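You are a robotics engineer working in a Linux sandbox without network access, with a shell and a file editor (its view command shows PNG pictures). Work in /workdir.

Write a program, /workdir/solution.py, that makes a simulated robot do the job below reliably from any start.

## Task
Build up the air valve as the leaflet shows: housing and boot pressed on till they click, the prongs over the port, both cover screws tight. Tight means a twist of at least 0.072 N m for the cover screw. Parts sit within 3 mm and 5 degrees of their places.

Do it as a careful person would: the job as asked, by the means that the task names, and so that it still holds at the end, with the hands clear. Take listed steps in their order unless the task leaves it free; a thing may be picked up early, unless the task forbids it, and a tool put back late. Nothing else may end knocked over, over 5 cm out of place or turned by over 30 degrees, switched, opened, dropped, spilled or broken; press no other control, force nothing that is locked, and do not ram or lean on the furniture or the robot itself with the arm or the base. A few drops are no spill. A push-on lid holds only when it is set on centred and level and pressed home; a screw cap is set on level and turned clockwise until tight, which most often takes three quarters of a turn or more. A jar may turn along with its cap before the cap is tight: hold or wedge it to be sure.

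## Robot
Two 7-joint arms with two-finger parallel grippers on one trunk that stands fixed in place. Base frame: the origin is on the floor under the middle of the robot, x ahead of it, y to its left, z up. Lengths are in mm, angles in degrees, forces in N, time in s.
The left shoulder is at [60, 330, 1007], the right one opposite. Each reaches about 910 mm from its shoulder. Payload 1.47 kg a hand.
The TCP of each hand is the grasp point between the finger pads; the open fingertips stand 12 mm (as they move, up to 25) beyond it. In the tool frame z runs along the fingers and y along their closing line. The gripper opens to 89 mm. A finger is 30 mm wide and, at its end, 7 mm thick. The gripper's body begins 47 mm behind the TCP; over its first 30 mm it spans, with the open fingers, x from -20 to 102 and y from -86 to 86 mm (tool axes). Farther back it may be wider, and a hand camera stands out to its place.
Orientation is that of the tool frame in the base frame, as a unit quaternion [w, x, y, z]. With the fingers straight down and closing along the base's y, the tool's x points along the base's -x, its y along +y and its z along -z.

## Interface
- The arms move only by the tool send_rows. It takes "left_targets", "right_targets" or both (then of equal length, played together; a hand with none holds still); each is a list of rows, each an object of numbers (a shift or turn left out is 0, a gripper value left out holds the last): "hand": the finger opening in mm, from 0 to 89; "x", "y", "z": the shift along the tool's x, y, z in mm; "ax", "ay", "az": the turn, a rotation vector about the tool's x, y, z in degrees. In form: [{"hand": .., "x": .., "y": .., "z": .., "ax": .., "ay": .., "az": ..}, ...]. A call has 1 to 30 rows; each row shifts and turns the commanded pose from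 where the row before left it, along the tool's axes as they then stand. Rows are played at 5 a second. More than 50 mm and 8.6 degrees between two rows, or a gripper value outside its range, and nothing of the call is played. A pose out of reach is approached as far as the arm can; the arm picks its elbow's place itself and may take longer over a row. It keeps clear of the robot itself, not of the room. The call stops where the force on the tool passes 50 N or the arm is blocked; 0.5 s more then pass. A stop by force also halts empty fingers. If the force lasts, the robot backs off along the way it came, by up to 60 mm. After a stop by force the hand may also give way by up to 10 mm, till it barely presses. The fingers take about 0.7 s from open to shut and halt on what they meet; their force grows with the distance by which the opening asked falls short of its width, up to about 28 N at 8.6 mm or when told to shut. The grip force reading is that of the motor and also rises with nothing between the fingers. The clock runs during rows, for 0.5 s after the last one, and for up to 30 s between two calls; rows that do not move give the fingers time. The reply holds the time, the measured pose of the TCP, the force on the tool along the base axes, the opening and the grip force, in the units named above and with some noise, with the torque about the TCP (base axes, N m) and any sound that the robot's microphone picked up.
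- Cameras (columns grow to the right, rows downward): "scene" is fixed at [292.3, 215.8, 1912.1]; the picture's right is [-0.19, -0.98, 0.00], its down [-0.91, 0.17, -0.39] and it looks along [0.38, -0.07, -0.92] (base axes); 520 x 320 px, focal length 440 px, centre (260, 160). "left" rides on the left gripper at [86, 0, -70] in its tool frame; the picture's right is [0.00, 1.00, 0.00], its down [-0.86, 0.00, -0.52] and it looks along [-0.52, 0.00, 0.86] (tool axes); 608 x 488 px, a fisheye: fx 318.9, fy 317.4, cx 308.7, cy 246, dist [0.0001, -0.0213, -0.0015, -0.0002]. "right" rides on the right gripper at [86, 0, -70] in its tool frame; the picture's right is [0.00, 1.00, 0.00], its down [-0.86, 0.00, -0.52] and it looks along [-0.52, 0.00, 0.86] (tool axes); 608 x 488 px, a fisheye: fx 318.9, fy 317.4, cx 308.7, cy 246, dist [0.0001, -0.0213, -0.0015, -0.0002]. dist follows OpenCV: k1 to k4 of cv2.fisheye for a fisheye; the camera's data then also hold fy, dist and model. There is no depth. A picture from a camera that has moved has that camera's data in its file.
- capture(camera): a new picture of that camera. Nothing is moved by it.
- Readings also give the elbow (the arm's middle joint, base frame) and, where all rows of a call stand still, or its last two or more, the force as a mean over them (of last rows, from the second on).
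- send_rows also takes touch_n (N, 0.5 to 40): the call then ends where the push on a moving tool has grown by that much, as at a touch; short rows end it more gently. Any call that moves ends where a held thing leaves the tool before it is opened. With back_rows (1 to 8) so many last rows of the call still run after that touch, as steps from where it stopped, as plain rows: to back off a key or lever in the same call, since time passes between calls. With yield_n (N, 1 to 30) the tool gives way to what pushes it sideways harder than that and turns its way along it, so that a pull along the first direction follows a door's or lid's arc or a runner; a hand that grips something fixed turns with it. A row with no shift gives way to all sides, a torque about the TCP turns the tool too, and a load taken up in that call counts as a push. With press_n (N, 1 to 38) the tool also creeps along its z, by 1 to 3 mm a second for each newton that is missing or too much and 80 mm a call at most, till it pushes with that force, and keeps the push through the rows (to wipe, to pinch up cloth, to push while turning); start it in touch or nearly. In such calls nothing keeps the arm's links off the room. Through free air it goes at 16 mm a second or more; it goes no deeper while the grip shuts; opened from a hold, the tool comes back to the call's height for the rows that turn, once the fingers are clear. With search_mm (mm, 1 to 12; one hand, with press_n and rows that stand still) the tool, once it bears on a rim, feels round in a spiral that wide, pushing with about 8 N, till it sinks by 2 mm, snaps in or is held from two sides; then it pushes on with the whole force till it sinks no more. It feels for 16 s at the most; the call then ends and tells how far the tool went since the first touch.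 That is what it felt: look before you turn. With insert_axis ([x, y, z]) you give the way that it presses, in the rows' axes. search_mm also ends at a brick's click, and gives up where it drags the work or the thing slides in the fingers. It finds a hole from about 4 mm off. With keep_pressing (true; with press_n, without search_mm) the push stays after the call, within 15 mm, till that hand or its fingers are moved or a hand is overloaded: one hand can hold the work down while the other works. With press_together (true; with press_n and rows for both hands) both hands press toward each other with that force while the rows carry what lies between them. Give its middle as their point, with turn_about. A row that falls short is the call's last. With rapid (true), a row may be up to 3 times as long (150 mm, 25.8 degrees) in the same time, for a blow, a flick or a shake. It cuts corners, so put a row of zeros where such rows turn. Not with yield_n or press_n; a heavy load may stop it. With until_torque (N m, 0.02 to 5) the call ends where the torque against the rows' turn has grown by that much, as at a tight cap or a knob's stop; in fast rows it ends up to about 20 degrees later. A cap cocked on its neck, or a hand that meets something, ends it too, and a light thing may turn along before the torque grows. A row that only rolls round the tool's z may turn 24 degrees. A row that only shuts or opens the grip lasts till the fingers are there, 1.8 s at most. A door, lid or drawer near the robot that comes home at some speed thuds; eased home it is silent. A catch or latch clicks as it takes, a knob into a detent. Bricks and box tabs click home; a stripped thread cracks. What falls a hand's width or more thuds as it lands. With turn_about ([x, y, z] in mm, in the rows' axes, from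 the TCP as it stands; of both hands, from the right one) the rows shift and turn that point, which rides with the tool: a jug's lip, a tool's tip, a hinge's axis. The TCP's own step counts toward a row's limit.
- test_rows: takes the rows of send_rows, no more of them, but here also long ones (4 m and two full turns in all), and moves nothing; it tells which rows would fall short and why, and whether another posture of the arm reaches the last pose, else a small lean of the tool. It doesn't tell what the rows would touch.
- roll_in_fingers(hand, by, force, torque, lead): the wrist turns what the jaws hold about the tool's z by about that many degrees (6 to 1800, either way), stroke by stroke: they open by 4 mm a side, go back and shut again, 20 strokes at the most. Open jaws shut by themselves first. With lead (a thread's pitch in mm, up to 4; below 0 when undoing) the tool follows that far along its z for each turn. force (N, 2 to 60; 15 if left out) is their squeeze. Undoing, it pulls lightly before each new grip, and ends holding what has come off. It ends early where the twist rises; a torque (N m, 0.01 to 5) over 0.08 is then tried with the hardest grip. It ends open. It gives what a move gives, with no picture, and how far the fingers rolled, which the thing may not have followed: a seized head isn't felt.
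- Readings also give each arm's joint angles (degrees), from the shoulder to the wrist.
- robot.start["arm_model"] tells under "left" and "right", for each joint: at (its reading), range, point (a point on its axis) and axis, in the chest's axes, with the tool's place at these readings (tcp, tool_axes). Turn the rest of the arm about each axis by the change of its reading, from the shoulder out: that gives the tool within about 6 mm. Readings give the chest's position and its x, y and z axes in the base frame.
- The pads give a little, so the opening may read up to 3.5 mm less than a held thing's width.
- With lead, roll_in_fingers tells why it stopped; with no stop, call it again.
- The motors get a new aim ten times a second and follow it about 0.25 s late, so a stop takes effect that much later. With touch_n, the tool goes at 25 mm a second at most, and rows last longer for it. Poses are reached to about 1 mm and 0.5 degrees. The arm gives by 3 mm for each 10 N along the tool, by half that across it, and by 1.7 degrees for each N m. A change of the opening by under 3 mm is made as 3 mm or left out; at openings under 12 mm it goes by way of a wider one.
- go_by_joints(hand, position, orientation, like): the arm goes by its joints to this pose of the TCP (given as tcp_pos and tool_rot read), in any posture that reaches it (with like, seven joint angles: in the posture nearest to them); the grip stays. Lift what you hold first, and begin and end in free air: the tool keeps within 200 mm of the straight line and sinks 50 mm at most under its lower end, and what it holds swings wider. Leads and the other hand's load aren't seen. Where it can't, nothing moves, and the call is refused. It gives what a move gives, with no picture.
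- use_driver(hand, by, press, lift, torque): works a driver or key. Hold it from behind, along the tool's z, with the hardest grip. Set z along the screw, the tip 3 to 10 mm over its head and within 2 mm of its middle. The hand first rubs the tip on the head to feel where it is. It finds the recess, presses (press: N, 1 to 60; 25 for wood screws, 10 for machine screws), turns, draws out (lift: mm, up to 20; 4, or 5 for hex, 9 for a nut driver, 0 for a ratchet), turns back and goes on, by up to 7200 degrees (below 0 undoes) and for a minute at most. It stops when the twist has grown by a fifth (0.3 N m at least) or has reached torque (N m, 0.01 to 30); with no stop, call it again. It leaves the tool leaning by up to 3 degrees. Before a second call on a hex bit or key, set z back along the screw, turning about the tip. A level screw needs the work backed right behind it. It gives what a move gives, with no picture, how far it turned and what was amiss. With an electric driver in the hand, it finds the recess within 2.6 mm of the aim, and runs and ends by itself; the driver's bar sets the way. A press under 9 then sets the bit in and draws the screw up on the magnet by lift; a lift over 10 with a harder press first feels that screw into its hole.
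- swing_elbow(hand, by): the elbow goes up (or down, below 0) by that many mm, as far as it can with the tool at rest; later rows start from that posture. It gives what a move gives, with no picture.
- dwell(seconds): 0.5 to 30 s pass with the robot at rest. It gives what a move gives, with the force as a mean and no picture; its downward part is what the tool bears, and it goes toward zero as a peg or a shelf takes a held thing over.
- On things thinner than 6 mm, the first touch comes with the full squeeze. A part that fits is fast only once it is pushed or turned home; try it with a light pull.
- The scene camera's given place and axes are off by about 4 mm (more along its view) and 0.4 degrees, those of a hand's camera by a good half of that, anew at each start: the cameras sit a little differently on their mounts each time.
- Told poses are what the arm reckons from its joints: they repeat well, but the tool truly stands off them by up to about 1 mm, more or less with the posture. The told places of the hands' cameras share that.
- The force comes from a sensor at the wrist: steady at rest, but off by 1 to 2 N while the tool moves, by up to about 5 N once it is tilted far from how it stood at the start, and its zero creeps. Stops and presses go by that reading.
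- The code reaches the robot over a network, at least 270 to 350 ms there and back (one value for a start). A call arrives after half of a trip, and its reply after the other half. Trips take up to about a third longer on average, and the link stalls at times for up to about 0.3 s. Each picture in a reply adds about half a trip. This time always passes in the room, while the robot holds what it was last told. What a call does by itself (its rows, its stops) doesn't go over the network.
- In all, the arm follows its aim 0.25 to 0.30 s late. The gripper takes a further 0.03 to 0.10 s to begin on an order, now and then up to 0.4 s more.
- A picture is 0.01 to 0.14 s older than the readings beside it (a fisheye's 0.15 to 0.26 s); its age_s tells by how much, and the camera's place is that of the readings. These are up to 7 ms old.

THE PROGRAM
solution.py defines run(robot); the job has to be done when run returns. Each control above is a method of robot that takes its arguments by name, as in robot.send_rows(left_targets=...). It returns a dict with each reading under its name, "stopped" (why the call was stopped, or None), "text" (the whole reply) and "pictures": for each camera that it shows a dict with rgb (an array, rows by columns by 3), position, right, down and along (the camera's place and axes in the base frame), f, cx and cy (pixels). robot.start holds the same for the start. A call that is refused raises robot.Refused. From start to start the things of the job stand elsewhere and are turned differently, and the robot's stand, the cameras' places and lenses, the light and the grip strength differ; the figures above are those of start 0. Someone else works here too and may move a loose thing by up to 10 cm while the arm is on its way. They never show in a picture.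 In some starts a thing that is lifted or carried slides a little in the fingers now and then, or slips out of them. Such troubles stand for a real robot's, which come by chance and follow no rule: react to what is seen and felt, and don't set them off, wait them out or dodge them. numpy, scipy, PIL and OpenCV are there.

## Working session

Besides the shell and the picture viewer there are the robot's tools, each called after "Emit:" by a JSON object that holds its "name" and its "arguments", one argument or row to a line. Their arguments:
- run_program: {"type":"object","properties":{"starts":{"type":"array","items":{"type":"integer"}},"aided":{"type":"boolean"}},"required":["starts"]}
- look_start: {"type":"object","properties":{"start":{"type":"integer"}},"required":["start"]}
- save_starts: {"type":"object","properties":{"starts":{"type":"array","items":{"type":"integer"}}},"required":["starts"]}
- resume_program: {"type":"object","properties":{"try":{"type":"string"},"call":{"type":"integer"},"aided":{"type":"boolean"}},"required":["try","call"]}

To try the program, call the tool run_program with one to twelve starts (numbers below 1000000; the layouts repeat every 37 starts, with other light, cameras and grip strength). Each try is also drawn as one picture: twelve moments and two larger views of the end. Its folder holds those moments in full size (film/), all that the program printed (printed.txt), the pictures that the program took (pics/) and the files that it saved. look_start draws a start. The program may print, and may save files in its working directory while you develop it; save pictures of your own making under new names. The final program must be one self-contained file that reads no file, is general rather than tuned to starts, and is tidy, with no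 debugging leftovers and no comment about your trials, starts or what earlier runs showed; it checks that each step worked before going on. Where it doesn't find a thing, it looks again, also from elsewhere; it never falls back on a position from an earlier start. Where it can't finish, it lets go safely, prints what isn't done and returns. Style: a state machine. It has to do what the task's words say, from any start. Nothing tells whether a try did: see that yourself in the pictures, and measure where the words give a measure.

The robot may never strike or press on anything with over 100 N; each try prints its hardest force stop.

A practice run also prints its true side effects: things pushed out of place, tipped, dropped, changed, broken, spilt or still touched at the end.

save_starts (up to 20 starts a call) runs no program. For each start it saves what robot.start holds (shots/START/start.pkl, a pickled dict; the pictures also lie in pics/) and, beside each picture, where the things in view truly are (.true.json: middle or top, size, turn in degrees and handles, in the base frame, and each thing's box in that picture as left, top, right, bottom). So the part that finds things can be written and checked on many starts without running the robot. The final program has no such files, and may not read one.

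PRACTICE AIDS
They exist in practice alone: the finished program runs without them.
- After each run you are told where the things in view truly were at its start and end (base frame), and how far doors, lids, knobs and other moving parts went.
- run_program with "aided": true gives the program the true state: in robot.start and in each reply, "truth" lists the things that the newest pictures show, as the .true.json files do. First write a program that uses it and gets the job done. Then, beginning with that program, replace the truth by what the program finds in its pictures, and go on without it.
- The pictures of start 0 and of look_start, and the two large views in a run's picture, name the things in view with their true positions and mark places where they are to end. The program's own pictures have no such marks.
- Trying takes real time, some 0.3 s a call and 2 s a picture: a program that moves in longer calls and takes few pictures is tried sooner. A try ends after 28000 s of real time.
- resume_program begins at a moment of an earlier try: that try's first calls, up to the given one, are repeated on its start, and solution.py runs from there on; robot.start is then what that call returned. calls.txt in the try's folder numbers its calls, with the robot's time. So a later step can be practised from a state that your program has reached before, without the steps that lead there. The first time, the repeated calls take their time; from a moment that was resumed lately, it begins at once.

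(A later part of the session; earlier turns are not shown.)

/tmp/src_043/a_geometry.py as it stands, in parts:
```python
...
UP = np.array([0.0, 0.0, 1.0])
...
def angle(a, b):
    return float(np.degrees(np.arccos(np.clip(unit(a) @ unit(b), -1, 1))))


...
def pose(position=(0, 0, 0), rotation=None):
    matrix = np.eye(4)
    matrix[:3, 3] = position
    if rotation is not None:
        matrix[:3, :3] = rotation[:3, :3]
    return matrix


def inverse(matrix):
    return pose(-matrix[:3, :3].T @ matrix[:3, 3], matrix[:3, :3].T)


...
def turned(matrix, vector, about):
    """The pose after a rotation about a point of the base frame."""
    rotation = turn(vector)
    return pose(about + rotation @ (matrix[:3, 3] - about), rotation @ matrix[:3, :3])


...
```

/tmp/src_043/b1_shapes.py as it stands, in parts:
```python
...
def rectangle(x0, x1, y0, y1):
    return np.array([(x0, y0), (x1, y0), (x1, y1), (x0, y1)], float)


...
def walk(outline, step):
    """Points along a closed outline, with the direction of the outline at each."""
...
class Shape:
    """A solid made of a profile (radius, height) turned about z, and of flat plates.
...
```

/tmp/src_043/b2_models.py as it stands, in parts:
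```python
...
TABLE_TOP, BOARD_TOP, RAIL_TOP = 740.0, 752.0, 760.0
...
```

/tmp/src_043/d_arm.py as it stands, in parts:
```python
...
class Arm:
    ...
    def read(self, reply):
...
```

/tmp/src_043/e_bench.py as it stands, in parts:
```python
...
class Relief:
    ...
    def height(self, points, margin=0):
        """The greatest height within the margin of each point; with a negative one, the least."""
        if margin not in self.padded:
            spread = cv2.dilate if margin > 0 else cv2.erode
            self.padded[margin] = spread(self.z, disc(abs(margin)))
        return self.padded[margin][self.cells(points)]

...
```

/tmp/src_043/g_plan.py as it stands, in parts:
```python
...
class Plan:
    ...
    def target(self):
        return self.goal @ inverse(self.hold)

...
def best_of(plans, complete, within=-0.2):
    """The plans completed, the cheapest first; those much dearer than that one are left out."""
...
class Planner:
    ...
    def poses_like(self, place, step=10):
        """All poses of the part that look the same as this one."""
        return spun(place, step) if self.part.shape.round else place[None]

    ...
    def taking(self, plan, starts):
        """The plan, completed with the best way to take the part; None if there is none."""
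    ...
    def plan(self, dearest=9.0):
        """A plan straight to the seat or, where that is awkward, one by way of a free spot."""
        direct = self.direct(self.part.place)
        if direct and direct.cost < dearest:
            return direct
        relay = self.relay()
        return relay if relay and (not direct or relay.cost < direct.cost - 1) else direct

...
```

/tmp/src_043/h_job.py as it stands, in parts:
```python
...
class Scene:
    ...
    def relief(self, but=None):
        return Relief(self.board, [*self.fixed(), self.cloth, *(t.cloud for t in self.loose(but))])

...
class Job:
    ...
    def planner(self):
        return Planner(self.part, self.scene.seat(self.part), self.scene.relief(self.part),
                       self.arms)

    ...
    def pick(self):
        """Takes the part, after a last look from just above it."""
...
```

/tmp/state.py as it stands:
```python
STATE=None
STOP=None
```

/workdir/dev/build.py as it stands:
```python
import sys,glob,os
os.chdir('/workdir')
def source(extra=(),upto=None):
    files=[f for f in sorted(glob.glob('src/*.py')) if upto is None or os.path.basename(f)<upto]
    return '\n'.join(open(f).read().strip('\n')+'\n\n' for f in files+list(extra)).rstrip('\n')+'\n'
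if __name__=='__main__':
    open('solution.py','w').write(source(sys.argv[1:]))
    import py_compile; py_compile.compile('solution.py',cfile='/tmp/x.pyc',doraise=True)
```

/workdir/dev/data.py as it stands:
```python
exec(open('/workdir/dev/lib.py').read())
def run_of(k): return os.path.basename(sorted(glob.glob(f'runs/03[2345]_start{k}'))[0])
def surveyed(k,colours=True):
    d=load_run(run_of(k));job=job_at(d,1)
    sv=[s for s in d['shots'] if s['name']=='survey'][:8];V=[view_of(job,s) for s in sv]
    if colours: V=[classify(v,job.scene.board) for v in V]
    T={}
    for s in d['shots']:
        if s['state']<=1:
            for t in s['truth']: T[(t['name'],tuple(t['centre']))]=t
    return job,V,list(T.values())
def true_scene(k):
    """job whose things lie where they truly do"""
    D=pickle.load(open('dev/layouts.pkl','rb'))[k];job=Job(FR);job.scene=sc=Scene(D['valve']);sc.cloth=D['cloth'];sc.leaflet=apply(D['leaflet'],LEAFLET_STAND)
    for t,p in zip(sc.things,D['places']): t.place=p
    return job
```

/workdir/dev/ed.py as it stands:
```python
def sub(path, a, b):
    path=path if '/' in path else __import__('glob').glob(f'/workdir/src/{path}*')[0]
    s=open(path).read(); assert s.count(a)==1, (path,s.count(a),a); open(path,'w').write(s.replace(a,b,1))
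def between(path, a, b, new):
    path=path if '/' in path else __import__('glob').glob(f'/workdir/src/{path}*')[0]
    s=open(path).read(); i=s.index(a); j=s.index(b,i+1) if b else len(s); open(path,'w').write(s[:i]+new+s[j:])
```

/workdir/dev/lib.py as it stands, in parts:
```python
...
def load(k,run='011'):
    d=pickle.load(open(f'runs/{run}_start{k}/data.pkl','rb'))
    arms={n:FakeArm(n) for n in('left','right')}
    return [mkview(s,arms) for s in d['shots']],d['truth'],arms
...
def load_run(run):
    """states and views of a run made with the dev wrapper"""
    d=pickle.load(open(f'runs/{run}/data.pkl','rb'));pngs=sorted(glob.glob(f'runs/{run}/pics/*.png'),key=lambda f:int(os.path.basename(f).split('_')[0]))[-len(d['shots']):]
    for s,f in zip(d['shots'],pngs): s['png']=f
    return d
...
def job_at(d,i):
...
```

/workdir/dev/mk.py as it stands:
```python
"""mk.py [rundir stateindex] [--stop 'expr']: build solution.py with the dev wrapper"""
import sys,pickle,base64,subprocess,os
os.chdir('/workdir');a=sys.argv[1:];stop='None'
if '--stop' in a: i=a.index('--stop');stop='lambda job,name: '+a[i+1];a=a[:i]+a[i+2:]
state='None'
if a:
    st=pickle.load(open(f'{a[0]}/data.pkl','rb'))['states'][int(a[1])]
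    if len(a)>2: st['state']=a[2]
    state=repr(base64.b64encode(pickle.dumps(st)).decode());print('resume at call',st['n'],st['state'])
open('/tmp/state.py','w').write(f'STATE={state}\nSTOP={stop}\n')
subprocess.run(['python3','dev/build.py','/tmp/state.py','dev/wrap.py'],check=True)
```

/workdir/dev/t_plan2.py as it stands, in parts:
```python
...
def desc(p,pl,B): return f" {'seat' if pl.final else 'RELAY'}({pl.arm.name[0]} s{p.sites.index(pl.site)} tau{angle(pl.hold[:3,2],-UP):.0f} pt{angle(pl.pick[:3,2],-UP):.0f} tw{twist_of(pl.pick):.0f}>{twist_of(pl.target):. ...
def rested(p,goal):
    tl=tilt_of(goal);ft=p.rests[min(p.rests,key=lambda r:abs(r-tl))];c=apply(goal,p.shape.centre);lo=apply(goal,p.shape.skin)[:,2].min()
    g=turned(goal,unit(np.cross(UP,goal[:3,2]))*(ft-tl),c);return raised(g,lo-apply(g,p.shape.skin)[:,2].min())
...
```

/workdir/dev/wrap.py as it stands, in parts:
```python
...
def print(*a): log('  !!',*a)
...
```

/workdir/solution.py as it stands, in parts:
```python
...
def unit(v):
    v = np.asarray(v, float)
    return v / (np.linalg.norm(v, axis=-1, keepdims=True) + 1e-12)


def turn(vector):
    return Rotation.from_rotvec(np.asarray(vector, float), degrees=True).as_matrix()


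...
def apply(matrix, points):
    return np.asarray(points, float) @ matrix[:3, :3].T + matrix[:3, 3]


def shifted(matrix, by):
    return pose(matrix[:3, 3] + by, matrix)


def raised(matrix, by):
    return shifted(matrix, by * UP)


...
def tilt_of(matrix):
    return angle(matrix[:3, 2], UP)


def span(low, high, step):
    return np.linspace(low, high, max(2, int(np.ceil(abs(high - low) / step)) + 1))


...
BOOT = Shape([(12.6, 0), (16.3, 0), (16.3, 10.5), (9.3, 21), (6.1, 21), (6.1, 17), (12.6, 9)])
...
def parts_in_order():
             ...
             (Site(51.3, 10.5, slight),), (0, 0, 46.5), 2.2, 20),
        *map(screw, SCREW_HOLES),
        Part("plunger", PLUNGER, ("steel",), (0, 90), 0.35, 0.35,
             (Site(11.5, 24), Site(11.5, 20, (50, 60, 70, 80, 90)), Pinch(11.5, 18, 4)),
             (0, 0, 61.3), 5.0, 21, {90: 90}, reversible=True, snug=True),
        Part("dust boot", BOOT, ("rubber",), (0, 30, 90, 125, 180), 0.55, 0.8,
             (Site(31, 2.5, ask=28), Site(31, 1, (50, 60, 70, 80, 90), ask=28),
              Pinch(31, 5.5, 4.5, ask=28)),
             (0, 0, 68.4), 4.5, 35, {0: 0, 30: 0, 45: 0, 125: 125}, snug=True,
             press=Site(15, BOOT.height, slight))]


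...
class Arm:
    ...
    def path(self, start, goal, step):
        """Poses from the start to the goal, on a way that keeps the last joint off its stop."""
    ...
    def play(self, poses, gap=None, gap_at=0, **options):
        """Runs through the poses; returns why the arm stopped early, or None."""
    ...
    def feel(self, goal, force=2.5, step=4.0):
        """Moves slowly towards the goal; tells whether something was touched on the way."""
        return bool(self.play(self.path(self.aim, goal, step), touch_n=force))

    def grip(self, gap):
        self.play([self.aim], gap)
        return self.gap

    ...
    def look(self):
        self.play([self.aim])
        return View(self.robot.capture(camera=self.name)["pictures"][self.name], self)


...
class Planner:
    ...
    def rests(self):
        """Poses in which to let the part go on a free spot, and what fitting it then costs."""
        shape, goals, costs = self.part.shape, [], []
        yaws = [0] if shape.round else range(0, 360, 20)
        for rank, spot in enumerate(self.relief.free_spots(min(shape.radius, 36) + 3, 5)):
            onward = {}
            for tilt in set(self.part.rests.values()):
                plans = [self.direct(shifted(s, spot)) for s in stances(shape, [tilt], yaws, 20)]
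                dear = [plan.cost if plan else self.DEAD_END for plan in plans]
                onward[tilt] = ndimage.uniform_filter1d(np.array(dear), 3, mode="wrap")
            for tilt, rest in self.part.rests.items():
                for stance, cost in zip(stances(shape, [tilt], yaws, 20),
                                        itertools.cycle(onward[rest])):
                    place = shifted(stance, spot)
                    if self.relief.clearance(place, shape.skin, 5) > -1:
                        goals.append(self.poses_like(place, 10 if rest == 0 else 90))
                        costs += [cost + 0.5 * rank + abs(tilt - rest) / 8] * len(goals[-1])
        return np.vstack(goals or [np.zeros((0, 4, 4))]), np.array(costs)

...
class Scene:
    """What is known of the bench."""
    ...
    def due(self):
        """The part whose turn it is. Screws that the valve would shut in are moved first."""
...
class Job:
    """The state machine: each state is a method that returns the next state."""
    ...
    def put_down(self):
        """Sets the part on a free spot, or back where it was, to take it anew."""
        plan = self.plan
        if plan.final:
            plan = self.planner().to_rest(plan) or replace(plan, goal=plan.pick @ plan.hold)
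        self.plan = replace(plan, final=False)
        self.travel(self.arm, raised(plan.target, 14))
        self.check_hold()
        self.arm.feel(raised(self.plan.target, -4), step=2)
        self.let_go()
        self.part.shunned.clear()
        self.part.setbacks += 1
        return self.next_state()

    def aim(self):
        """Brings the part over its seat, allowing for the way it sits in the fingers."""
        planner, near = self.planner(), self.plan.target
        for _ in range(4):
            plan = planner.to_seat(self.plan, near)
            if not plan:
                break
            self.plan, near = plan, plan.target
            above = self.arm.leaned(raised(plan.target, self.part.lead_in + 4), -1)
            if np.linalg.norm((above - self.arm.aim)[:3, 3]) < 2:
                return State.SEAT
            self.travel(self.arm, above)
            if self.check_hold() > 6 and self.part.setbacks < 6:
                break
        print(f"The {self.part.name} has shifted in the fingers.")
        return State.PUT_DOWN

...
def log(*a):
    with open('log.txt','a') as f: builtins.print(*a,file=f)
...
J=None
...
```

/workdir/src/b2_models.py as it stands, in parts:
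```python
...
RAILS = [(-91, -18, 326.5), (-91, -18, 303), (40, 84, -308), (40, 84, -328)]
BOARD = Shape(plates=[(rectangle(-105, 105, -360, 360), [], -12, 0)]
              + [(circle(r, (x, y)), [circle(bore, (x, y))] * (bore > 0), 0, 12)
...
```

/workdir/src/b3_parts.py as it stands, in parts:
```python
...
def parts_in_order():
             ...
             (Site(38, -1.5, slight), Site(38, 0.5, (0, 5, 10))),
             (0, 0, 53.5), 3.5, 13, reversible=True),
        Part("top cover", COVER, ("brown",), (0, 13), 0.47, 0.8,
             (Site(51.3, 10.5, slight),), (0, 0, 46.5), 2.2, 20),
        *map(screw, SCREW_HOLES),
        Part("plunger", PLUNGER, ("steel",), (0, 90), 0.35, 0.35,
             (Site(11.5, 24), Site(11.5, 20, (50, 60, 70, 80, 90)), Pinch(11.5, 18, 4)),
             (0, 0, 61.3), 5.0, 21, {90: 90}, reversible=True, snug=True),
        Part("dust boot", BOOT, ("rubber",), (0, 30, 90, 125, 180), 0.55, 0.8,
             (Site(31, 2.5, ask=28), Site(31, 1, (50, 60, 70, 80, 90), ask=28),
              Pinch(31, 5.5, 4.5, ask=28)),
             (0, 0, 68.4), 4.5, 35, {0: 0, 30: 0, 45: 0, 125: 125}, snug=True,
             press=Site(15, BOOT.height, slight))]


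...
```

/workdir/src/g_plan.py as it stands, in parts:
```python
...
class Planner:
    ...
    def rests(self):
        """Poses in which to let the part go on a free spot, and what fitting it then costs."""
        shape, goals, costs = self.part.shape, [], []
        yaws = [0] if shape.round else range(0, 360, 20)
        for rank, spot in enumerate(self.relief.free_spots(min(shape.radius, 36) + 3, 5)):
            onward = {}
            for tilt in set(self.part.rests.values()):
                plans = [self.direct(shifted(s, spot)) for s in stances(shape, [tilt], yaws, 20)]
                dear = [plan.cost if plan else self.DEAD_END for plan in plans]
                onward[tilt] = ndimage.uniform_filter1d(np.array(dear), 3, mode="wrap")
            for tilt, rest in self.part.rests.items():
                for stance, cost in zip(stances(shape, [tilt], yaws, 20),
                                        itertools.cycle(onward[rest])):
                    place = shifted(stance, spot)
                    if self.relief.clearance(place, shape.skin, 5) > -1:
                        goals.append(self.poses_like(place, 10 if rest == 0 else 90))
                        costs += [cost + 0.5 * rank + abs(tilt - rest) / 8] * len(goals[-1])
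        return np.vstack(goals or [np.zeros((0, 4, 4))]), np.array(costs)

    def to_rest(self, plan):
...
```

```bash
cd /workdir && cat src/d_arm.py src/e_bench.py src/a_geometry.py
```

```text
# ------------------------------------------------------------------------------------ the arms

FINGERS_DOWN = np.diag([1.0, -1.0, -1.0])       # the camera is on the side away from the robot
UPPER_ARM, FOREARM, FOREARM_BEND, ARM_LENGTH = 297.7, 351.1, 12.75, 646.0
WRIST_BACK, WRIST_SIDE = 246.7, 76.0
ELBOW_UP = [0, -10, 0, 100, 0, 100, 0]
OPEN = 89.0
GIVE = 0.3          # mm for each newton along the tool


def dot(a, b):
    return np.sum(a * b, -1, keepdims=True)


def angles(a, b):
    return np.degrees(np.arccos(np.clip(dot(a, b)[..., 0], -1, 1)))


def tool_rotation(direction, twist):
    """Fingers along `direction`, rolled by `twist` from the posture with the camera outward."""
    return swing(-UP, direction) @ turn(twist * UP) @ FINGERS_DOWN


def twist_of(tools):
    across, along = tools[..., :3, 0], tools[..., :3, 2]
    level = across + across[..., 2:] * (along - UP) / (1.0001 - along[..., 2:])
    return np.degrees(np.arctan2(level[..., 1], level[..., 0]))


class Arm:
    """One arm with its gripper and camera. `tool` is the measured pose, `aim` the commanded one."""

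    def __init__(self, robot, name):
        self.robot, self.name = robot, name
        self.side = 1 if name == "left" else -1
        self.shoulder = (np.array(robot.start["chest position"])
                         + robot.start["arm_model"][name]["point"][1])
        self.home = pose([350, 480 * self.side, 1080], FINGERS_DOWN)
        self.mount, self.zoom = np.eye(4), 1.0      # corrections of the camera's told data
        self.dropped = False                        # since the fingers were last told to move
        self.clicked = False                        # whether a click has been heard
        self.read(robot.start)
        self.aim = self.tool

    def read(self, reply):
        w, x, y, z = reply[f"{self.name}_tool_rot"]
        self.tool = pose(reply[f"{self.name}_tcp_pos"],
                         Rotation.from_quat([x, y, z, w]).as_matrix())
        self.gap = reply[f"{self.name}_finger_gap"]
        self.force = np.array(reply[f"{self.name}_ft_force"])
        self.joints = np.array(reply[f"{self.name}_joint angles"])
        self.spin = -self.side * self.joints[6]     # of the last joint, about the tool's z

    def outward(self, point):
        return unit((point - self.shoulder) * [1, 1, 0])

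    def twist(self, tools):
        """The tool's roll against the posture with the camera straight outward."""
        outward = self.outward(tools[..., :3, 3])
        return wrap(twist_of(tools) - np.degrees(np.arctan2(outward[..., 1], outward[..., 0])))

    def wrist(self, tools):
        """For tool poses: the hand's root, the wrist joint, and the forearm's direction."""
        along, back = tools[..., :3, 2], tools[..., :3, 3] - WRIST_BACK * tools[..., :3, 2]
        side = -self.outward(back)
        for _ in range(3):
            wrist = back + WRIST_SIDE * side
            stretch = np.linalg.norm(wrist - self.shoulder, axis=-1, keepdims=True)
            cosine = (stretch ** 2 + FOREARM ** 2 - UPPER_ARM ** 2) / (2 * stretch * FOREARM)
            pitch = (np.arcsin((wrist - self.shoulder)[..., 2:] / stretch)
                     - np.arccos(np.clip(cosine, -1, 1)) - np.radians(FOREARM_BEND))
            forearm = np.cos(pitch) * self.outward(wrist) + np.sin(pitch) * UP
            side = -unit(forearm - dot(forearm, along) * along)
        return back, wrist, forearm

    def posture(self, tools):
        """For tool poses: how much farther the arm could stretch, and its three wrist angles."""
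        along, (_, wrist, forearm) = tools[..., :3, 2], self.wrist(tools)
        ahead = unit(forearm - dot(forearm, along) * along)
        below = forearm[..., 2:] * self.outward(wrist) - dot(forearm, self.outward(wrist)) * UP
        return (ARM_LENGTH - np.linalg.norm(wrist - self.shoulder, axis=-1),
                angles(unit(along - dot(along, forearm) * forearm), below),
                angles(forearm, along), angles(tools[..., :3, 0], ahead))

    def effort(self, tools):
        """How awkward tool poses are for this arm; infinite where it cannot take them."""
        slack, roll, bend, spin = self.posture(tools)
        possible = ((slack > 1) & (roll < 130) & (bend > 18) & (bend < 150) & (spin < 158)
                    & (abs(self.twist(tools)) < 162))
        effort = ((spin / 130) ** 2 + (roll / 110) ** 2 + np.clip(1 - slack / 12, 0, 1)
                  + np.clip(2 - bend / 18, 0, 1) + (angles(tools[..., :3, 2], -UP) / 50) ** 2)
        return np.where(possible, effort, np.inf)

    def effort_of_lift(self, tools, by):
        """The effort at these poses or that much higher, whichever is the greater."""
        lift = np.array([np.zeros((4, 4)), pose(by * UP) - np.eye(4)])
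        return self.effort(tools + lift[:, None]).max(0)

    def leaned(self, tool, slack=0.0, step=1.0):
        """The pose, leaned outward about the fingertips as far as the arm's length asks."""
        tips = apply(tool, [0, 0, 25])
        axis = np.cross(self.outward(tips), UP)
        for lean in np.arange(0, 70, step):
            candidate = turned(tool, lean * axis, tips)
            if self.posture(candidate)[0] >= slack:
                return candidate
        raise Trouble("a place is out of reach")

    def path(self, start, goal, step):
        """Poses from the start to the goal, on a way that keeps the last joint off its stop."""
        first, last = (np.r_[end[:3, 3], turn_of(swing(-UP, end[:3, 2])),
                             bearing(self.outward(end[:3, 3])) + self.twist(end)]
                       for end in (start, goal))
        change = last - first
        count = max(np.linalg.norm(change[:3]) / step,
                    (np.linalg.norm(change[3:6]) + abs(change[6])) / 8)
        return [pose(between[:3], tool_rotation(turn(between[3:6]) @ -UP, between[6]))
                for between in np.linspace(first, last, int(np.ceil(count)) + 1)[1:-1]] + [goal]

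    def play(self, poses, gap=None, gap_at=0, **options):
        """Runs through the poses; returns why the arm stopped early, or None."""
        rows, ends, last = [], [], self.aim
        for index, goal in enumerate(poses):
            change = inverse(last) @ goal
            most_turn = 23.9 if np.allclose(change[:, 2:], np.eye(4)[:, 2:], atol=1e-9) else 8.5
            count = int(max(np.linalg.norm(change[:3, 3]) / 49,
                            np.linalg.norm(turn_of(change)) / most_turn)) + 1
            for left in range(count, 0, -1):
                change = inverse(last) @ goal
                shift, rotation = change[:3, 3] / left, turn_of(change) / left
                rows.append(dict(zip(("x", "y", "z", "ax", "ay", "az"),
                                     map(float, (*shift, *rotation)))))
                last = last @ pose(shift, turn(rotation))
                ends.append(last)
                if gap is not None and index == gap_at and left == count:
                    rows[-1]["hand"] = float(np.clip(gap, 0, OPEN))
        for first in range(0, len(rows), 30):
            reply = self.robot.send_rows(**{f"{self.name}_targets": rows[first:first + 30]},
                                         **options)
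            self.read(reply)
            self.dropped = (self.dropped and gap is None) or "left the tool" in reply["text"]
            self.clicked |= any(sound in reply["text"] for sound in ("snap", "click"))
            self.aim = ends[first:first + 30][-1]
            drift = inverse(self.aim) @ self.tool
            if reply["stopped"] or "press_n" in options or np.linalg.norm(drift[:3, 3]) > 3:
                self.aim = self.tool
            elif len(rows) > 1:
                self.aim = self.aim @ pose(0.25 * drift[:3, 3], turn(0.25 * turn_of(drift)))
            if reply["stopped"]:
                return reply["stopped"]
        return None

    def move(self, *goals, gap=None):
        """Moves through free air; the fingers take the opening on the way to the second goal."""
        legs = [[self.leaned(tool, -2.0) for tool in self.path(start, goal, 40)]
                for start, goal in zip([self.aim, *goals], goals)]
        poses = [tool for leg in legs for tool in (*leg, leg[-1])][:-1]
        stopped = self.play(poses, gap, len(legs[0]) if len(legs) > 1 else 0)
        if stopped:
            raise Trouble(f"the {self.name} hand was stopped: {stopped}")
        if np.linalg.norm(self.tool[:3, 3] - poses[-1][:3, 3]) > 6:
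            raise Trouble(f"the {self.name} hand fell short")

    def steady(self, goal, tolerance=0.35):
        """Comes down on the goal again till the hand stands exactly over it."""
        for _ in range(4):
            if np.linalg.norm((goal - self.tool)[:2, 3]) < tolerance:
                return
            self.move(raised(goal, 4), goal)

    def feel(self, goal, force=2.5, step=4.0):
        """Moves slowly towards the goal; tells whether something was touched on the way."""
        return bool(self.play(self.path(self.aim, goal, step), touch_n=force))

    def grip(self, gap):
        self.play([self.aim], gap)
        return self.gap

    def roll(self, by, step=23.0, **options):
        """Turns the hand about its own axis; returns why it stopped early, or None."""
        return self.play([self.aim @ pose(rotation=turn(share * UP))
                          for share in span(0, by, step)[1:]], **options)

    def roll_back(self, goal, lift):
        """Lifts the hand, rolls it against the clock to the goal's bearing, and sets it there."""
        by, up = (twist_of(goal) - twist_of(self.aim) + 20) % 360 - 20, raised(self.aim, lift)
        rolls = [up @ pose(rotation=turn(-share * UP)) for share in span(0, by, 23)]
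        if stopped := self.play([*rolls, raised(goal, lift), goal]):
            raise Trouble(f"the {self.name} hand was stopped: {stopped}")

    def rise(self, by, step=20.0):
        """Goes straight up, whatever becomes of its load; it leans where the arm is too short."""
        top, stopped = self.aim[2, 3] + by, None
        for _ in range(2):
            stopped = self.play([self.leaned(raised(self.aim, height), -2.0)
                                 for height in span(0, top - self.aim[2, 3], step)[1:]])
            if not (stopped and self.dropped):
                break
        if stopped:
            raise Trouble(f"the {self.name} hand was stopped: {stopped}")

    def level_off(self, height, tolerance=0.2):
        """Brings the TCP to this height, more exactly than a single move does."""
        for _ in range(8):
            if abs(height - self.tool[2, 3]) < tolerance:
                return
            self.play([raised(self.aim, height - self.tool[2, 3])])

    def push(self, force, **options):
        """Pushes straight down, then eases off; returns the height that the TCP has reached."""
        self.play([self.aim] * 8, press_n=force, insert_axis=(-self.aim[2, :3]).tolist(), **options)
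        height = self.tool[2, 3]
        self.play([raised(self.aim, GIVE * force)])
        self.aim = self.tool
        return height

    def park(self, place):
        """Goes to a free place by the joints, with the elbow up and all joints off their stops."""
        x, y, z, w = Rotation.from_matrix(place[:3, :3]).as_quat()
        try:
            self.read(self.robot.go_by_joints(hand=self.name, position=place[:3, 3].tolist(),
                                              orientation=[w, x, y, z], like=ELBOW_UP))
        except self.robot.Refused:
            return False
        self.aim = self.tool
        return True

    def untangle(self):
        """Takes up a plain posture again where the joints of the upper arm have crept round."""
        if abs(self.joints[[0, 2]]).max() > 100:
            self.rise(max(1080 - self.aim[2, 3], 0), step=40)
            self.park(pose([540, 330 * self.side, 1100], FINGERS_DOWN))

    def look(self):
        self.play([self.aim])
        return View(self.robot.capture(camera=self.name)["pictures"][self.name], self)

# ----------------------------------------------------------------------------------- the bench

BENCH = (-186, 180, -520, 520)      # where loose things are looked for, in the board's frame


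def disc(radius):
    return cv2.getStructuringElement(cv2.MORPH_ELLIPSE, (2 * radius + 1,) * 2)


class Relief:
    """A height map in cells of 1 mm: the table and the things on it."""

    def __init__(self, board, clouds):
        self.board, self.origin = board, np.round(board[:2, 3]) - [400, 700]
        self.z = np.full((800, 1400), TABLE_TOP, np.float32)
        for cloud in clouds:
            np.maximum.at(self.z, self.cells(cloud), cloud[:, 2].astype(np.float32))
        self.z = cv2.morphologyEx(self.z, cv2.MORPH_CLOSE, np.ones((3, 3), np.uint8))
        self.padded = {0: self.z}

    def cells(self, points):
        return tuple(np.clip(points[..., i] - self.origin[i] + 0.5, 0, size - 1).astype(int)
                     for i, size in enumerate(self.z.shape))

    def height(self, points, margin=0):
        """The greatest height within the margin of each point; with a negative one, the least."""
        if margin not in self.padded:
            spread = cv2.dilate if margin > 0 else cv2.erode
            self.padded[margin] = spread(self.z, disc(abs(margin)))
        return self.padded[margin][self.cells(points)]

    def clearance(self, places, points, margin):
        """How far the points, carried to each of the poses, stay above everything."""
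        world = points @ places[..., :3, :3].swapaxes(-1, -2) + places[..., None, :3, 3]
        return (world[..., 2] - self.height(world, margin)).min(-1)

    def hides(self, points, eye):
        rays = points[:, None] + unit(eye - points)[:, None] * np.r_[2:30:2, 30:170:5][:, None]
        return (self.height(rays) > rays[..., 2] + 1.5).any(1)

    def free_spots(self, radius, count):
        """Level places of the bench with the most room round them, near the robot if possible."""
        level = np.zeros(self.z.shape, np.uint8)
        spots = apply(self.board, lattice(np.arange(BENCH[0] - 30, 70), np.arange(-400, 400), [0]))
        level[self.cells(spots)] = 1
        level[cv2.morphologyEx(self.z, cv2.MORPH_GRADIENT, disc(1)) > 1.5] = 0
        spots = apply(self.board, lattice(span(BENCH[0] + 32, 40, 6), span(-330, 330, 6), [0]))
        room = cv2.distanceTransform(level, cv2.DIST_L2, 5)[self.cells(spots)]
        spots[:, 2] = self.height(spots)
        worth = (np.minimum(room, radius + 25) - 0.1 * (self.height(spots, 60) - TABLE_TOP)
                 - 0.04 * np.hypot(np.maximum(abs(spots[:, 0] - 520) - 40, 0), 0.4 * spots[:, 1]))
        worth[(room < radius) | (spots[:, 2] > BOARD_TOP + 1.5)] = -np.inf
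        chosen = []
        while len(chosen) < count and np.isfinite(worth.max()):
            chosen.append(spots[worth.argmax()])
            worth[np.linalg.norm(spots - chosen[-1], axis=1) < 90] = -np.inf
        return chosen
"""Builds up the air valve shown on the leaflet.

Every part is found by fitting its outline to pictures of the hand cameras. Grasps are planned
against a height map of the bench. A state machine takes each part through find, pick, fit and
verify, and goes back to looking whenever a check fails.

Lengths are in mm and angles in degrees; poses are 4 x 4 matrices in the base frame.
"""
import contextlib
import copy
import functools
import itertools
from dataclasses import dataclass, field, replace
from enum import Enum, auto

import cv2
import numpy as np
from scipy import fft, ndimage
from scipy.spatial.transform import Rotation

# ------------------------------------------------------------------------------------ geometry

UP = np.array([0.0, 0.0, 1.0])


class Trouble(Exception):
    """A step did not go as planned."""


def unit(v):
    v = np.asarray(v, float)
    return v / (np.linalg.norm(v, axis=-1, keepdims=True) + 1e-12)


def turn(vector):
    return Rotation.from_rotvec(np.asarray(vector, float), degrees=True).as_matrix()


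def turn_of(matrix):
    return Rotation.from_matrix(matrix[:3, :3]).as_rotvec(degrees=True)


def swing(a, b):
    """The shortest rotation that takes direction a to direction b."""
    axis = np.cross(a, b)
    if np.linalg.norm(axis) < 1e-9:
        axis = np.cross(a, [0.6, 0.8, 0.0])
    return turn(unit(axis) * angle(a, b))


def angle(a, b):
    return float(np.degrees(np.arccos(np.clip(unit(a) @ unit(b), -1, 1))))


def wrap(degrees):
    return (degrees + 180) % 360 - 180


def heading(degrees):
    return np.array([np.cos(np.radians(degrees)), np.sin(np.radians(degrees)), 0.0])


def bearing(v):
    return float(np.degrees(np.arctan2(v[1], v[0])))


def pose(position=(0, 0, 0), rotation=None):
    matrix = np.eye(4)
    matrix[:3, 3] = position
    if rotation is not None:
        matrix[:3, :3] = rotation[:3, :3]
    return matrix


def inverse(matrix):
    return pose(-matrix[:3, :3].T @ matrix[:3, 3], matrix[:3, :3].T)


def apply(matrix, points):
    return np.asarray(points, float) @ matrix[:3, :3].T + matrix[:3, 3]


def shifted(matrix, by):
    return pose(matrix[:3, 3] + by, matrix)


def raised(matrix, by):
    return shifted(matrix, by * UP)


def turned(matrix, vector, about):
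    """The pose after a rotation about a point of the base frame."""
    rotation = turn(vector)
    return pose(about + rotation @ (matrix[:3, 3] - about), rotation @ matrix[:3, :3])


def tilt_of(matrix):
    return angle(matrix[:3, 2], UP)


def span(low, high, step):
    return np.linspace(low, high, max(2, int(np.ceil(abs(high - low) / step)) + 1))


def lattice(*axes):
    return np.stack(np.meshgrid(*axes, indexing="ij"), -1).reshape(-1, len(axes))
```

```bash
cd /workdir && cat > /tmp/t3.py <<'E'
exec(open('/workdir/dev/t_plan2.py').read().split('if __name__')[0])
d=load_run('043_start94')
for i in (92,95):
  for t in map(int,sys.argv[1:]):
    job=job_at(d,i);sc=job.scene;p=job.part;t0=time.time();p.shunned.clear()
    p.rests={t:0}
    P=job.planner()
    starts = {site: P.starts(p.place, site.skews) for site in p.sites}
    takings = best_of(P.grasps, lambda plan: P.taking(plan, starts[plan.site]), 30)
    pls=best_of(takings,P.to_rest)
    print(i,t,len(takings),max(angle(k.pick[:3,2],-UP) for k in takings),pls and desc(p,pls[0],sc.board[:3,3]),pls and angle(pls[0].target[:3,2],-UP),round(time.time()-t0),flush=True)
E
export OMP_NUM_THREADS=1; python3 /tmp/t3.py 55 75 & python3 /tmp/t3.py 65 85; wait; python3 - <<'E'
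import pickle,numpy as np
D=pickle.load(open('/workdir/dev/layouts.pkl','rb'))
print([(k,round(float(np.degrees(np.arccos(np.clip(d['places'][12][2,2],-1,1)))))) for k,d in (D.items() if isinstance(D,dict) else enumerate(D))])
E
```

```text
92 55 101 69.99919584500554 [] [] 10
92 65 101 69.99919584500554 [] [] 12
92 75 101 69.99919584500554 [] [] 12
92 85 101 69.99919584500554  RELAY(r s2 tau145 pt35 tw24>-70 o10 c16.6 ->t85 [-158  -20]) 60.000000000066166 13
95 55 174 70.00041734966604 [] [] 10
95 65 174 70.00041734966604 [] [] 12
95 75 174 70.00041734966604 [] [] 12
95 85 174 70.00041734966604  RELAY(l s2 tau120 pt60 tw71>-90 o10 c16.6 ->t85 [-154  -40]) 35.00000000016366 15
[(0, 0), (1, 0), (2, 0), (3, 0), (4, 0), (5, 30), (6, 26), (7, 0), (8, 0), (9, 24), (10, 0), (11, 0), (12, 0), (13, 0), (14, 0), (15, 0), (16, 28), (17, 0), (18, 0), (19, 36), (20, 180), (21, 0), (22, 0), (23, 0), (24, 0), (25, 25), (26, 0), (27, 0), (28, 0), (29, 34), (30, 0), (31, 0), (32, 0), (33, 0), (34, 25), (35, 0), (36, 0)]
```

```bash
cd /workdir && python3 dev/mk.py runs/043_start94 2 --stop 'name=="pick" and (job.part.setbacks>=4 or tilt_of(job.part.place)<10)' && cat >> solution.py <<'E'

def _due(self):
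    p=self.parts[-1];p.rests={0:0,30:0,45:0,85:90,90:90};return p
Scene.due=_due
_restore=restore
def restore(job,st):
    _restore(job,st);job.part=job.scene.due()
_lg=Job.let_go
N=[0]
def let_go(self):
    arm,part=self.arm,self.part;N[0]+=1
    place=arm.tool@self.plan.hold
    arm.look();log('   before',[(t['centre'],t.get('tilt')) for t in J.robot.truth if 'boot' in t['name']],tilt_of(place))
    if N[0]>1 and tilt_of(place)>50:
        cloud=apply(place,part.shape.skin);foot=cloud[part.shape.skin[:,2]<0.1];rim=foot[foot[:,2].argmin()]
        pin=apply(place,[0,0,self.plan.site.height]);axis=unit(np.cross(place[:3,2],UP));start=raised(arm.aim,-0.8)
        for a0,a1 in ((0,20),(20,tilt_of(place)-38)):
            arm.play([shifted(start,turn(a*axis)@(pin-rim)+rim-pin) for a in span(a0,a1,5)],touch_n=15)
            arm.look();log('   pivot',a1,arm.force,[(t['centre'],t.get('tilt')) for t in J.robot.truth if 'boot' in t['name']])
    arm.grip(40)
    for _ in range(2): arm.look();log('   open',[(t['centre'],t.get('tilt')) for t in J.robot.truth if 'boot' in t['name']])
    _lg(self)
Job.let_go=let_go
E
```

```text
resume at call 61 locate
```

Emit:
{"name": "resume_program", "arguments": {
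  "try": "043_start94",
  "call": 61,
  "aided": true
}}

```text
start 94: the program ran to its end; ended at 353 s after 90 calls; force stops 0; side effects: none; picture: runs/044_start94/film.png
truly, at the start (base frame, mm): inlet spring middle [690.0, 157.0, 755.0], turned 11.0 degrees; inlet poppet middle [442.0, 103.0, 770.0], turned -88.0 degrees; fibre gasket middle [490.0, 345.0, 761.0], turned -90.0 degrees; piston spring middle [411.0, 215.0, 754.0], turned -89.0 degrees; valve piston middle [580.0, 425.0, 763.0], turned -42.0 degrees; rubber buffer middle [607.0, -222.0, 759.0], turned -90.0 degrees; thrust ring middle [607.0, -288.0, 762.0], turned -90.0 degrees; top cover middle [593.0, -120.0, 767.0], turned -90.0 degrees; plunger middle [545.0, -222.0, 771.0], turned -90.0 degrees; piston housing middle [587.0, 195.0, 780.0], turned -90.0 degrees; dust boot middle [556.0, -378.0, 750.0], turned 80.0 degrees; cross screwdriver middle [470.0, -195.0, 767.0], turned -90.0 degrees; mounted air valve middle [543.0, 30.0, 802.0], turned -90.0 degrees; valve board middle [545.0, 30.0, 752.0], turned -90.0 degrees
truly, at the end (base frame, mm): inlet spring middle [690.0, 157.0, 755.0], turned 11.0 degrees; inlet poppet middle [442.0, 103.0, 770.0], turned -88.0 degrees; fibre gasket middle [490.0, 345.0, 761.0], turned -90.0 degrees; piston spring middle [411.0, 215.0, 754.0], turned -89.0 degrees; valve piston middle [580.0, 425.0, 763.0], turned -42.0 degrees; rubber buffer middle [607.0, -222.0, 759.0], turned -90.0 degrees; thrust ring middle [607.0, -288.0, 762.0], turned -90.0 degrees; top cover middle [593.0, -120.0, 767.0], turned -90.0 degrees; plunger middle [545.0, -222.0, 771.0], turned -90.0 degrees; piston housing middle [587.0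, 195.0, 780.0], turned -90.0 degrees; dust boot middle [384.0, 27.0, 750.0], turned 117.0 degrees; mounted air valve middle [543.0, 30.0, 802.0], turned -90.0 degrees; valve board middle [545.0, 30.0, 752.0], turned -90.0 degrees; cross screwdriver middle [470.0, -195.0, 767.0], turned -90.0 degrees
```

```bash
cd /workdir; cat runs/044_start94/log.txt | cut -c1-220
```

```text
#0 LOCATE dust boot call 61 t 124 j [-26 -48  35]
   examine dust boot f1.29 s1.16 u0.0 t180
   examine inlet poppet f1.41 s0.63 u1.0 t29
   examine rubber buffer f0.82 s0.48 u0.0 t0
   at [  10.6 -407.6    9. ] tilt 180.0 TRUE-me [ 0.2 -0.2 -0.5] tilt 180/180
#1 PICK dust boot call 67 t 135 j [-62  30  61]
   RELAY(r s2 tau120 pt60 tw72>90 o10 c10.0) ->t90 [-154.   -19.3]
   refine 1 f2.49 s1.02 d [-0.6 -1.4 -0. ]
   refine 3 f1.52 s0.99 d [-0.1 -0.2 -0.1]
   feel 1 tool-goal [-0.  -0.9  1. ] F [-1.1 -0.7  1.2] gap 41.3
#2 PUT_DOWN dust boot call 76 t 167 j [-91  72  68]
   feel 1 tool-goal [1.6 0.6 4.2] F [-0.6 -0.5  0.3] gap 28.8
   before [([391.0, 1.0, 757.0], 91)] 90.00048423987069
   open [([392.0, -21.0, 750.0], 180)]
   open [([392.0, -21.0, 750.0], 180)]
#3 LOCATE dust boot call 88 t 186 j [-87 -42 132]
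   parked True [-13.    1.   13.1  94.   -0.1  85.3   0.2]
   examine dust boot f1.21 s0.81 u0.9 t35
   examine dust boot f1.28 s1.18 u0.0 t180
   examine inlet poppet f1.43 s0.58 u0.0 t0
   examine rubber buffer f0.95 s0.39 u0.7 t33
   at [-152.7  -51.     9. ] tilt 180.0 TRUE-me [-0.5  0.2 -0.5] tilt 180/180
#4 PICK dust boot call 96 t 204 j [24 11 21]
   RELAY(r s2 tau120 pt60 tw-70>90 o10 c9.8) ->t90 [-154.   -19.3]
   refine 1 f2.17 s1.05 d [-0.1  1.2 -0. ]
   refine 3 f1.46 s1.04 d [-0.1  0.4 -0.1]
   feel 1 tool-goal [0.1 0.6 0.7] F [-1.6 -2.2  1.6] gap 41.3
#5 PUT_DOWN dust boot call 105 t 242 j [57 45  9]
   feel 1 tool-goal [-0.  -0.5  3.4] F [-0.4 -0.6  0.2] gap 29.1
   before [([391.0, 1.0, 757.0], 90)] 89.81354405067627
   pivot 20 [-0.5 -0.7  0.1] [([390.0, 7.0, 757.0], 89)]
   pivot 51.81354405067627 [-1.5 -1.3  2.9] [([390.0, 16.0, 758.0], 76)]
   open [([388.0, -9.0, 750.0], 180)]
   open [([388.0, -9.0, 750.0], 180)]
#6 LOCATE dust boot call 123 t 270 j [22 42 42]
   examine dust boot f1.00 s0.65 u0.0 t90
   examine dust boot f1.22 s1.15 u0.0 t180
   examine inlet poppet f1.34 s0.64 u0.9 t38
   examine rubber buffer f0.38 s0.32 u0.6 t95
   at [-156.2  -39.4    9. ] tilt 180.0 TRUE-me [-1.   0.6 -0.5] tilt 180/180
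#7 PICK dust boot call 132 t 291 j [15 14 31]
   RELAY(r s2 tau120 pt60 tw-64>90 o10 c9.8) ->t90 [-154.   -19.3]
   refine 1 f2.22 s1.03 d [-0.2  1.1 -0. ]
   refine 4 f1.38 s1.07 d [-0.1  0.2 -0.1]
   feel 0 tool-goal [-0.   0.9  0.6] F [-1.4 -3.   3.6] gap 41.3
     [139] send_rows: stopped in row 2 (right hand): the held thing left the tool; the commanded pose is now the measured one
  !! PICK: the dust boot is not in the fingers
#8 RECOVER dust boot call 141 t 329 j [54 46 16]
#9 LOCATE dust boot call 142 t 331 j [54 41 16]
   examine dust boot f-0.07 s0.00 u0.0 t90
   examine dust boot f1.32 s1.25 u0.0 t0
   examine inlet poppet f0.24 s0.21 u1.1 t71
   examine rubber buffer f-0.07 s0.00 u0.0 t90
   at [-160.4   -2.3  -12. ] tilt 0.0 TRUE-me [-0.8 -0.5 -0.5] tilt 0/0
#10 PICK dust boot call 151 t 353 j [18 10 26]
END t 352.6 calls 151
```

```bash
cd /workdir && python3 - <<'E'
import sys;sys.path.insert(0,'dev')
from ed import *
sub('b3','{0: 0, 30: 0, 45: 0, 125: 125}, snug=True','dict.fromkeys((0, 30, 45, 90), 0), snug=True')
sub('g','10 if rest == 0 else 90','10 if tilt < 60 else 90')
sub('h','''        self.arm.feel(raised(self.plan.target, -4), step=2)
        self.let_go()
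''','''        unloaded = self.arm.force[2]
        self.arm.feel(raised(self.plan.target, -4), step=2)
        if self.part.shape is BOOT and 60 < tilt_of(plan.goal) < 110:
            self.stand_up(max(unloaded + 5, 3))
        self.let_go()
''')
sub('h','''    def aim(self):
''','''    def stand_up(self, force):
        """Draws a lying part back over its rim, so that it swings upright between the pads."""
        arm, back = self.arm, -unit(self.plan.goal[:3, 2] * [1, 1, 0])
        stroke = [shifted(arm.aim, distance * back) for distance in span(0, 20, 1)]
        arm.play([arm.aim] * 6 + stroke, press_n=force, insert_axis=(-arm.aim[2, :3]).tolist())

    def aim(self):
''')
E
cat > /tmp/patch.py <<'E'

def _due(self):
    p=self.parts[-1]
    p.rests={90:90} if p.place is not None and tilt_of(p.place)<10 else dict.fromkeys((0,30,45,90),0)
    return p
Scene.due=_due
_restore=restore
def restore(job,st):
    _restore(job,st);job.part=job.scene.due()
_pk=Job.pick
def pick(self):
    self.scene.due();self.part.done=getattr(self.part,'done',0)+1;self.part.setbacks=0;return _pk(self)
Job.pick=pick
_su=Job.stand_up
def stand_up(self,f):
    if len(self.part.rests)==1: return
    _su(self,f);self.arm.look();log('   stood',[(t['centre'],t.get('tilt')) for t in J.robot.truth if 'boot' in t['name']])
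Job.stand_up=stand_up
E
python3 dev/mk.py runs/043_start94 2 --stop 'name=="pick" and getattr(job.part,"done",0)>=5' && cat /tmp/patch.py >> solution.py
```

```text
resume at call 61 locate
```

Emit:
{"name": "resume_program", "arguments": {
  "try": "043_start94",
  "call": 61,
  "aided": true
}}

```text
start 94: the program ran to its end; ended at 398 s after 102 calls; force stops 0; side effects: none; picture: runs/045_start94/film.png
truly, at the start (base frame, mm): inlet spring middle [690.0, 157.0, 755.0], turned 11.0 degrees; inlet poppet middle [442.0, 103.0, 770.0], turned -88.0 degrees; fibre gasket middle [490.0, 345.0, 761.0], turned -90.0 degrees; piston spring middle [411.0, 215.0, 754.0], turned -89.0 degrees; valve piston middle [580.0, 425.0, 763.0], turned -42.0 degrees; rubber buffer middle [607.0, -222.0, 759.0], turned -90.0 degrees; thrust ring middle [607.0, -288.0, 762.0], turned -90.0 degrees; top cover middle [593.0, -120.0, 767.0], turned -90.0 degrees; plunger middle [545.0, -222.0, 771.0], turned -90.0 degrees; piston housing middle [587.0, 195.0, 780.0], turned -90.0 degrees; dust boot middle [556.0, -378.0, 750.0], turned 80.0 degrees; cross screwdriver middle [470.0, -195.0, 767.0], turned -90.0 degrees; mounted air valve middle [543.0, 30.0, 802.0], turned -90.0 degrees; valve board middle [545.0, 30.0, 752.0], turned -90.0 degrees
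truly, at the end (base frame, mm): inlet spring middle [690.0, 157.0, 755.0], turned 11.0 degrees; inlet poppet middle [442.0, 103.0, 770.0], turned -88.0 degrees; fibre gasket middle [490.0, 345.0, 761.0], turned -90.0 degrees; piston spring middle [411.0, 215.0, 754.0], turned -89.0 degrees; valve piston middle [580.0, 425.0, 763.0], turned -42.0 degrees; rubber buffer middle [607.0, -222.0, 759.0], turned -90.0 degrees; thrust ring middle [607.0, -288.0, 762.0], turned -90.0 degrees; top cover middle [593.0, -120.0, 767.0], turned -90.0 degrees; plunger middle [545.0, -222.0, 771.0], turned -90.0 degrees; piston housing middle [587.0, 195.0, 780.0], turned -90.0 degrees; cover screw middle [682.0, -247.0, 743.0], turned -2.0 degrees; dust boot middle [392.0, 21.0, 750.0], turned 45.0 degrees; mounted air valve middle [543.0, 30.0, 802.0], turned -90.0 degrees; valve board middle [545.0, 30.0, 752.0], turned -90.0 degrees; cross screwdriver middle [470.0, -195.0, 767.0], turned -90.0 degrees
```

```bash
cd /workdir; grep -v examine runs/045_start94/log.txt | cut -c1-220
```

```text
#0 LOCATE dust boot call 61 t 124 j [-26 -48  35]
   at [  10.6 -407.5    9. ] tilt 180.0 TRUE-me [ 0.2 -0.3 -0.5] tilt 180/180
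#1 PICK dust boot call 67 t 135 j [-62  30  61]
   RELAY(r s2 tau145 pt35 tw16>-50 o10 c16.7) ->t90 [-160.8  -21.8]
   refine 1 f0.76 s0.99 d [ 2.2  0.7 -0. ]
   refine 3 f1.12 s0.98 d [ 0.  -0.  -0.1]
   feel 0 tool-goal [-0.3 -0.7 -0.4] F [-0.1  1.4 -1.1] gap 41.3
#2 PUT_DOWN dust boot call 75 t 163 j [-20  51  30]
   feel 1 tool-goal [0.5 0.1 4.1] F [-1.2 -2.3  1. ] gap 29.1
   pressed 6.0 d [ 1.2 -0.8 -2. ] z 766.0 F [ 0.3 -4.3  5.4] gap 29.1 t 178
   stood [([381.0, 14.0, 756.0], 90)]
#3 LOCATE dust boot call 83 t 184 j [41 41 34]
   at [-148.3  -31.1    9. ] tilt 180.0 TRUE-me [-0.9  0.3 -0.5] tilt 180/180
#4 PICK dust boot call 89 t 198 j [-25  44  80]
   RELAY(l s2 tau125 pt55 tw76>-90 o10 c16.7) ->t90 [-154.   -40.3]
   refine 1 f2.02 s1.06 d [-2.1 -1.1 -0. ]
   refine 3 f1.22 s0.81 d [-1.2 -0.9 -0.1]
   feel 1 tool-goal [-0.1  0.5  1.2] F [0.3 0.  1. ] gap 41.3
     [107] send_rows: stopped in row 1 (left hand): the held thing left the tool; the commanded pose is now the measured one
  !! PICK: the fingers did not close well on the dust boot
#5 RECOVER dust boot call 108 t 252 j [ 89  59 -37]
#6 LOCATE dust boot call 109 t 254 j [ 90  55 -39]
   at [-149.4  -31.6    7.3] tilt 179.9 TRUE-me [0.2 0.8 1.2] tilt 180/180
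#7 PICK dust boot call 115 t 268 j [ 55  11 -11]
   RELAY(l s2 tau145 pt35 tw-94>70 o10 c16.7) ->t90 [-157.6  -39.7]
   refine 1 f0.61 s0.92 d [0.4 0.8 0. ]
   refine 3 f0.90 s1.02 d [0.1 0.1 0. ]
   feel 1 tool-goal [ 0.  -0.6  1.2] F [0.1 0.2 1.1] gap 41.3
#8 PUT_DOWN dust boot call 124 t 295 j [ 66  36 -13]
   feel 1 tool-goal [-0.   0.2  3.9] F [0.3 0.3 0.1] gap 29.4
   pressed 5.1 d [ 1.8  2.1 -2.4] z 766.4 F [1.  3.1 5. ] gap 29.1 t 311
   stood [([386.0, -19.0, 756.0], 90)]
#9 LOCATE dust boot call 132 t 317 j [100  58 -47]
   parked True [ 7.8  0.6 -8.  94.5  0.2 84.9 -0.3]
   at [-153.6  -28.5    9. ] tilt 180.0 TRUE-me [ 0.4  0.7 -0.5] tilt 180/180
#10 PICK dust boot call 140 t 335 j [18 13 28]
   RELAY(l s2 tau125 pt55 tw68>-90 o10 c16.7) ->t90 [-154.   -40.3]
   refine 1 f2.01 s1.09 d [-1.3 -0.5  0. ]
   refine 3 f1.37 s0.89 d [-0.6 -0.4 -0.1]
   feel 0 tool-goal [0.4 0.3 1.2] F [ 0.1 -0.1  1.8] gap 41.3
#11 PUT_DOWN dust boot call 149 t 367 j [68 43 -5]
   feel 1 tool-goal [0.5 0.1 4.6] F [0.1 0.  0.4] gap 28.8
     [152] send_rows: stopped in row 12 (left hand): the held thing left the tool; the commanded pose is now the measured one
   pressed 5.3 d [ 0.3 17.9 -4.6] z 769.5 F [ 0.  -0.1  0.6] gap 28.8 t 380
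   stood [([392.0, -2.0, 756.0], 89)]
#12 LOCATE dust boot call 157 t 386 j [36 39 24]
   at [-152.9   -9.5    9. ] tilt 180.0 TRUE-me [-0.3  0.8 -0.5] tilt 180/180
#13 PICK dust boot call 163 t 397 j [25 11 20]
END t 397.1 calls 163
```

```bash
cd /workdir && cp /tmp/src_043/*.py src/ && python3 - <<'E'
import sys;sys.path.insert(0,'dev')
from ed import *
sub('b3','{0: 0, 30: 0, 45: 0, 125: 125}, snug=True','{0: 0, 30: 0, 45: 0}, snug=True')
sub('b3','(0, 30, 90, 125, 180)','(0, 30, 80, 125, 180)')
sub('b2','''BOARD = Shape(plates=[(rectangle(-105, 105, -360, 360), [], -12, 0)]''','''BOARD_OUTLINE = rectangle(-105, 105, -360, 360)
BOARD = Shape(plates=[(BOARD_OUTLINE, [], -12, 0)]''')
sub('g','''        return np.vstack(goals or [np.zeros((0, 4, 4))]), np.array(costs)
''','''        for place in self.props() if shape is BOOT else ():
            goals.append(self.poses_like(place, 90))
            costs += [self.DEAD_END] * len(goals[-1])
        return np.vstack(goals or [np.zeros((0, 4, 4))]), np.array(costs)

    def props(self):
        """Poses with the boot's neck on the board's edge: only so does it stay on its side."""
        for point, along in zip(*walk(BOARD_OUTLINE, 40)):
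            tipped = turn(-90 * np.append(along, 0))
            place = self.relief.board @ pose([*point, 10.5], tipped) @ pose([0, 0, -18.5])
            if self.relief.height(place[:3, 3], 45) < BOARD_TOP + 1.5:
                yield place
''')
E
cat > /tmp/t3.py <<'E'
exec(open('/workdir/dev/t_plan2.py').read().split('if __name__')[0])
d=load_run('043_start94')
for i in map(int,sys.argv[1:]):
    job=job_at(d,i);sc=job.scene;p=job.part;t0=time.time();p.shunned.clear()
    P=job.planner();print(len(list(P.props())),[(apply(inverse(sc.board)@q,[0,0,21]).round(),q[:3,2].round()) for q in list(P.props())[::8]])
    for _ in range(4):
        pl=job.planner().plan();print(i,pl and desc(p,pl,sc.board[:3,3]),pl and angle(pl.target[:3,2],-UP),round(time.time()-t0),flush=True)
        if not pl or pl.final: break
        if tilt_of(pl.goal)>60:
            g=pl.goal;c=apply(g,[0,0,21])-9.3*UP;p.place=raised(turned(g,unit(np.cross(g[:3,2],UP))*15,c),-1.2)
        else: p.place=rested(p,pl.goal)
E
export OMP_NUM_THREADS=1; python3 /tmp/t3.py 92 & python3 /tmp/t3.py 95; wait
```

```text
38 [(array([ -84., -358.,   11.]), array([0., 1., 0.])), (array([ 103., -140.,   11.]), array([-1.,  0.,  0.])), (array([103., 180.,  11.]), array([-1.,  0.,  0.])), (array([-42., 358.,  11.]), array([-0., -1.,  0.])), (array([-102.,   20.,   11.]), array([ 1., -0.,  0.]))]
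92  RELAY(r s2 tau145 pt35 tw24>-0 o10 c35.0 ->t90 [-123  260]) 55.00000000008039 10
38 [(array([ -84., -358.,   11.]), array([0., 1., 0.])), (array([ 103., -140.,   11.]), array([-1.,  0.,  0.])), (array([103., 180.,  11.]), array([-1.,  0.,  0.])), (array([-42., 358.,  11.]), array([-0., -1.,  0.])), (array([-102.,   20.,   11.]), array([ 1., -0.,  0.]))]
95  RELAY(l s2 tau145 pt35 tw-89>-0 o10 c35.0 ->t90 [-124 -340]) 55.00000000008039 12
92  seat(l s1 tau70 pt5 tw-0>-135 o10 c5.2) 70.0000000000417 12
95  seat(r s1 tau70 pt5 tw-0>135 o10 c5.1) 70.00000000004171 13
```

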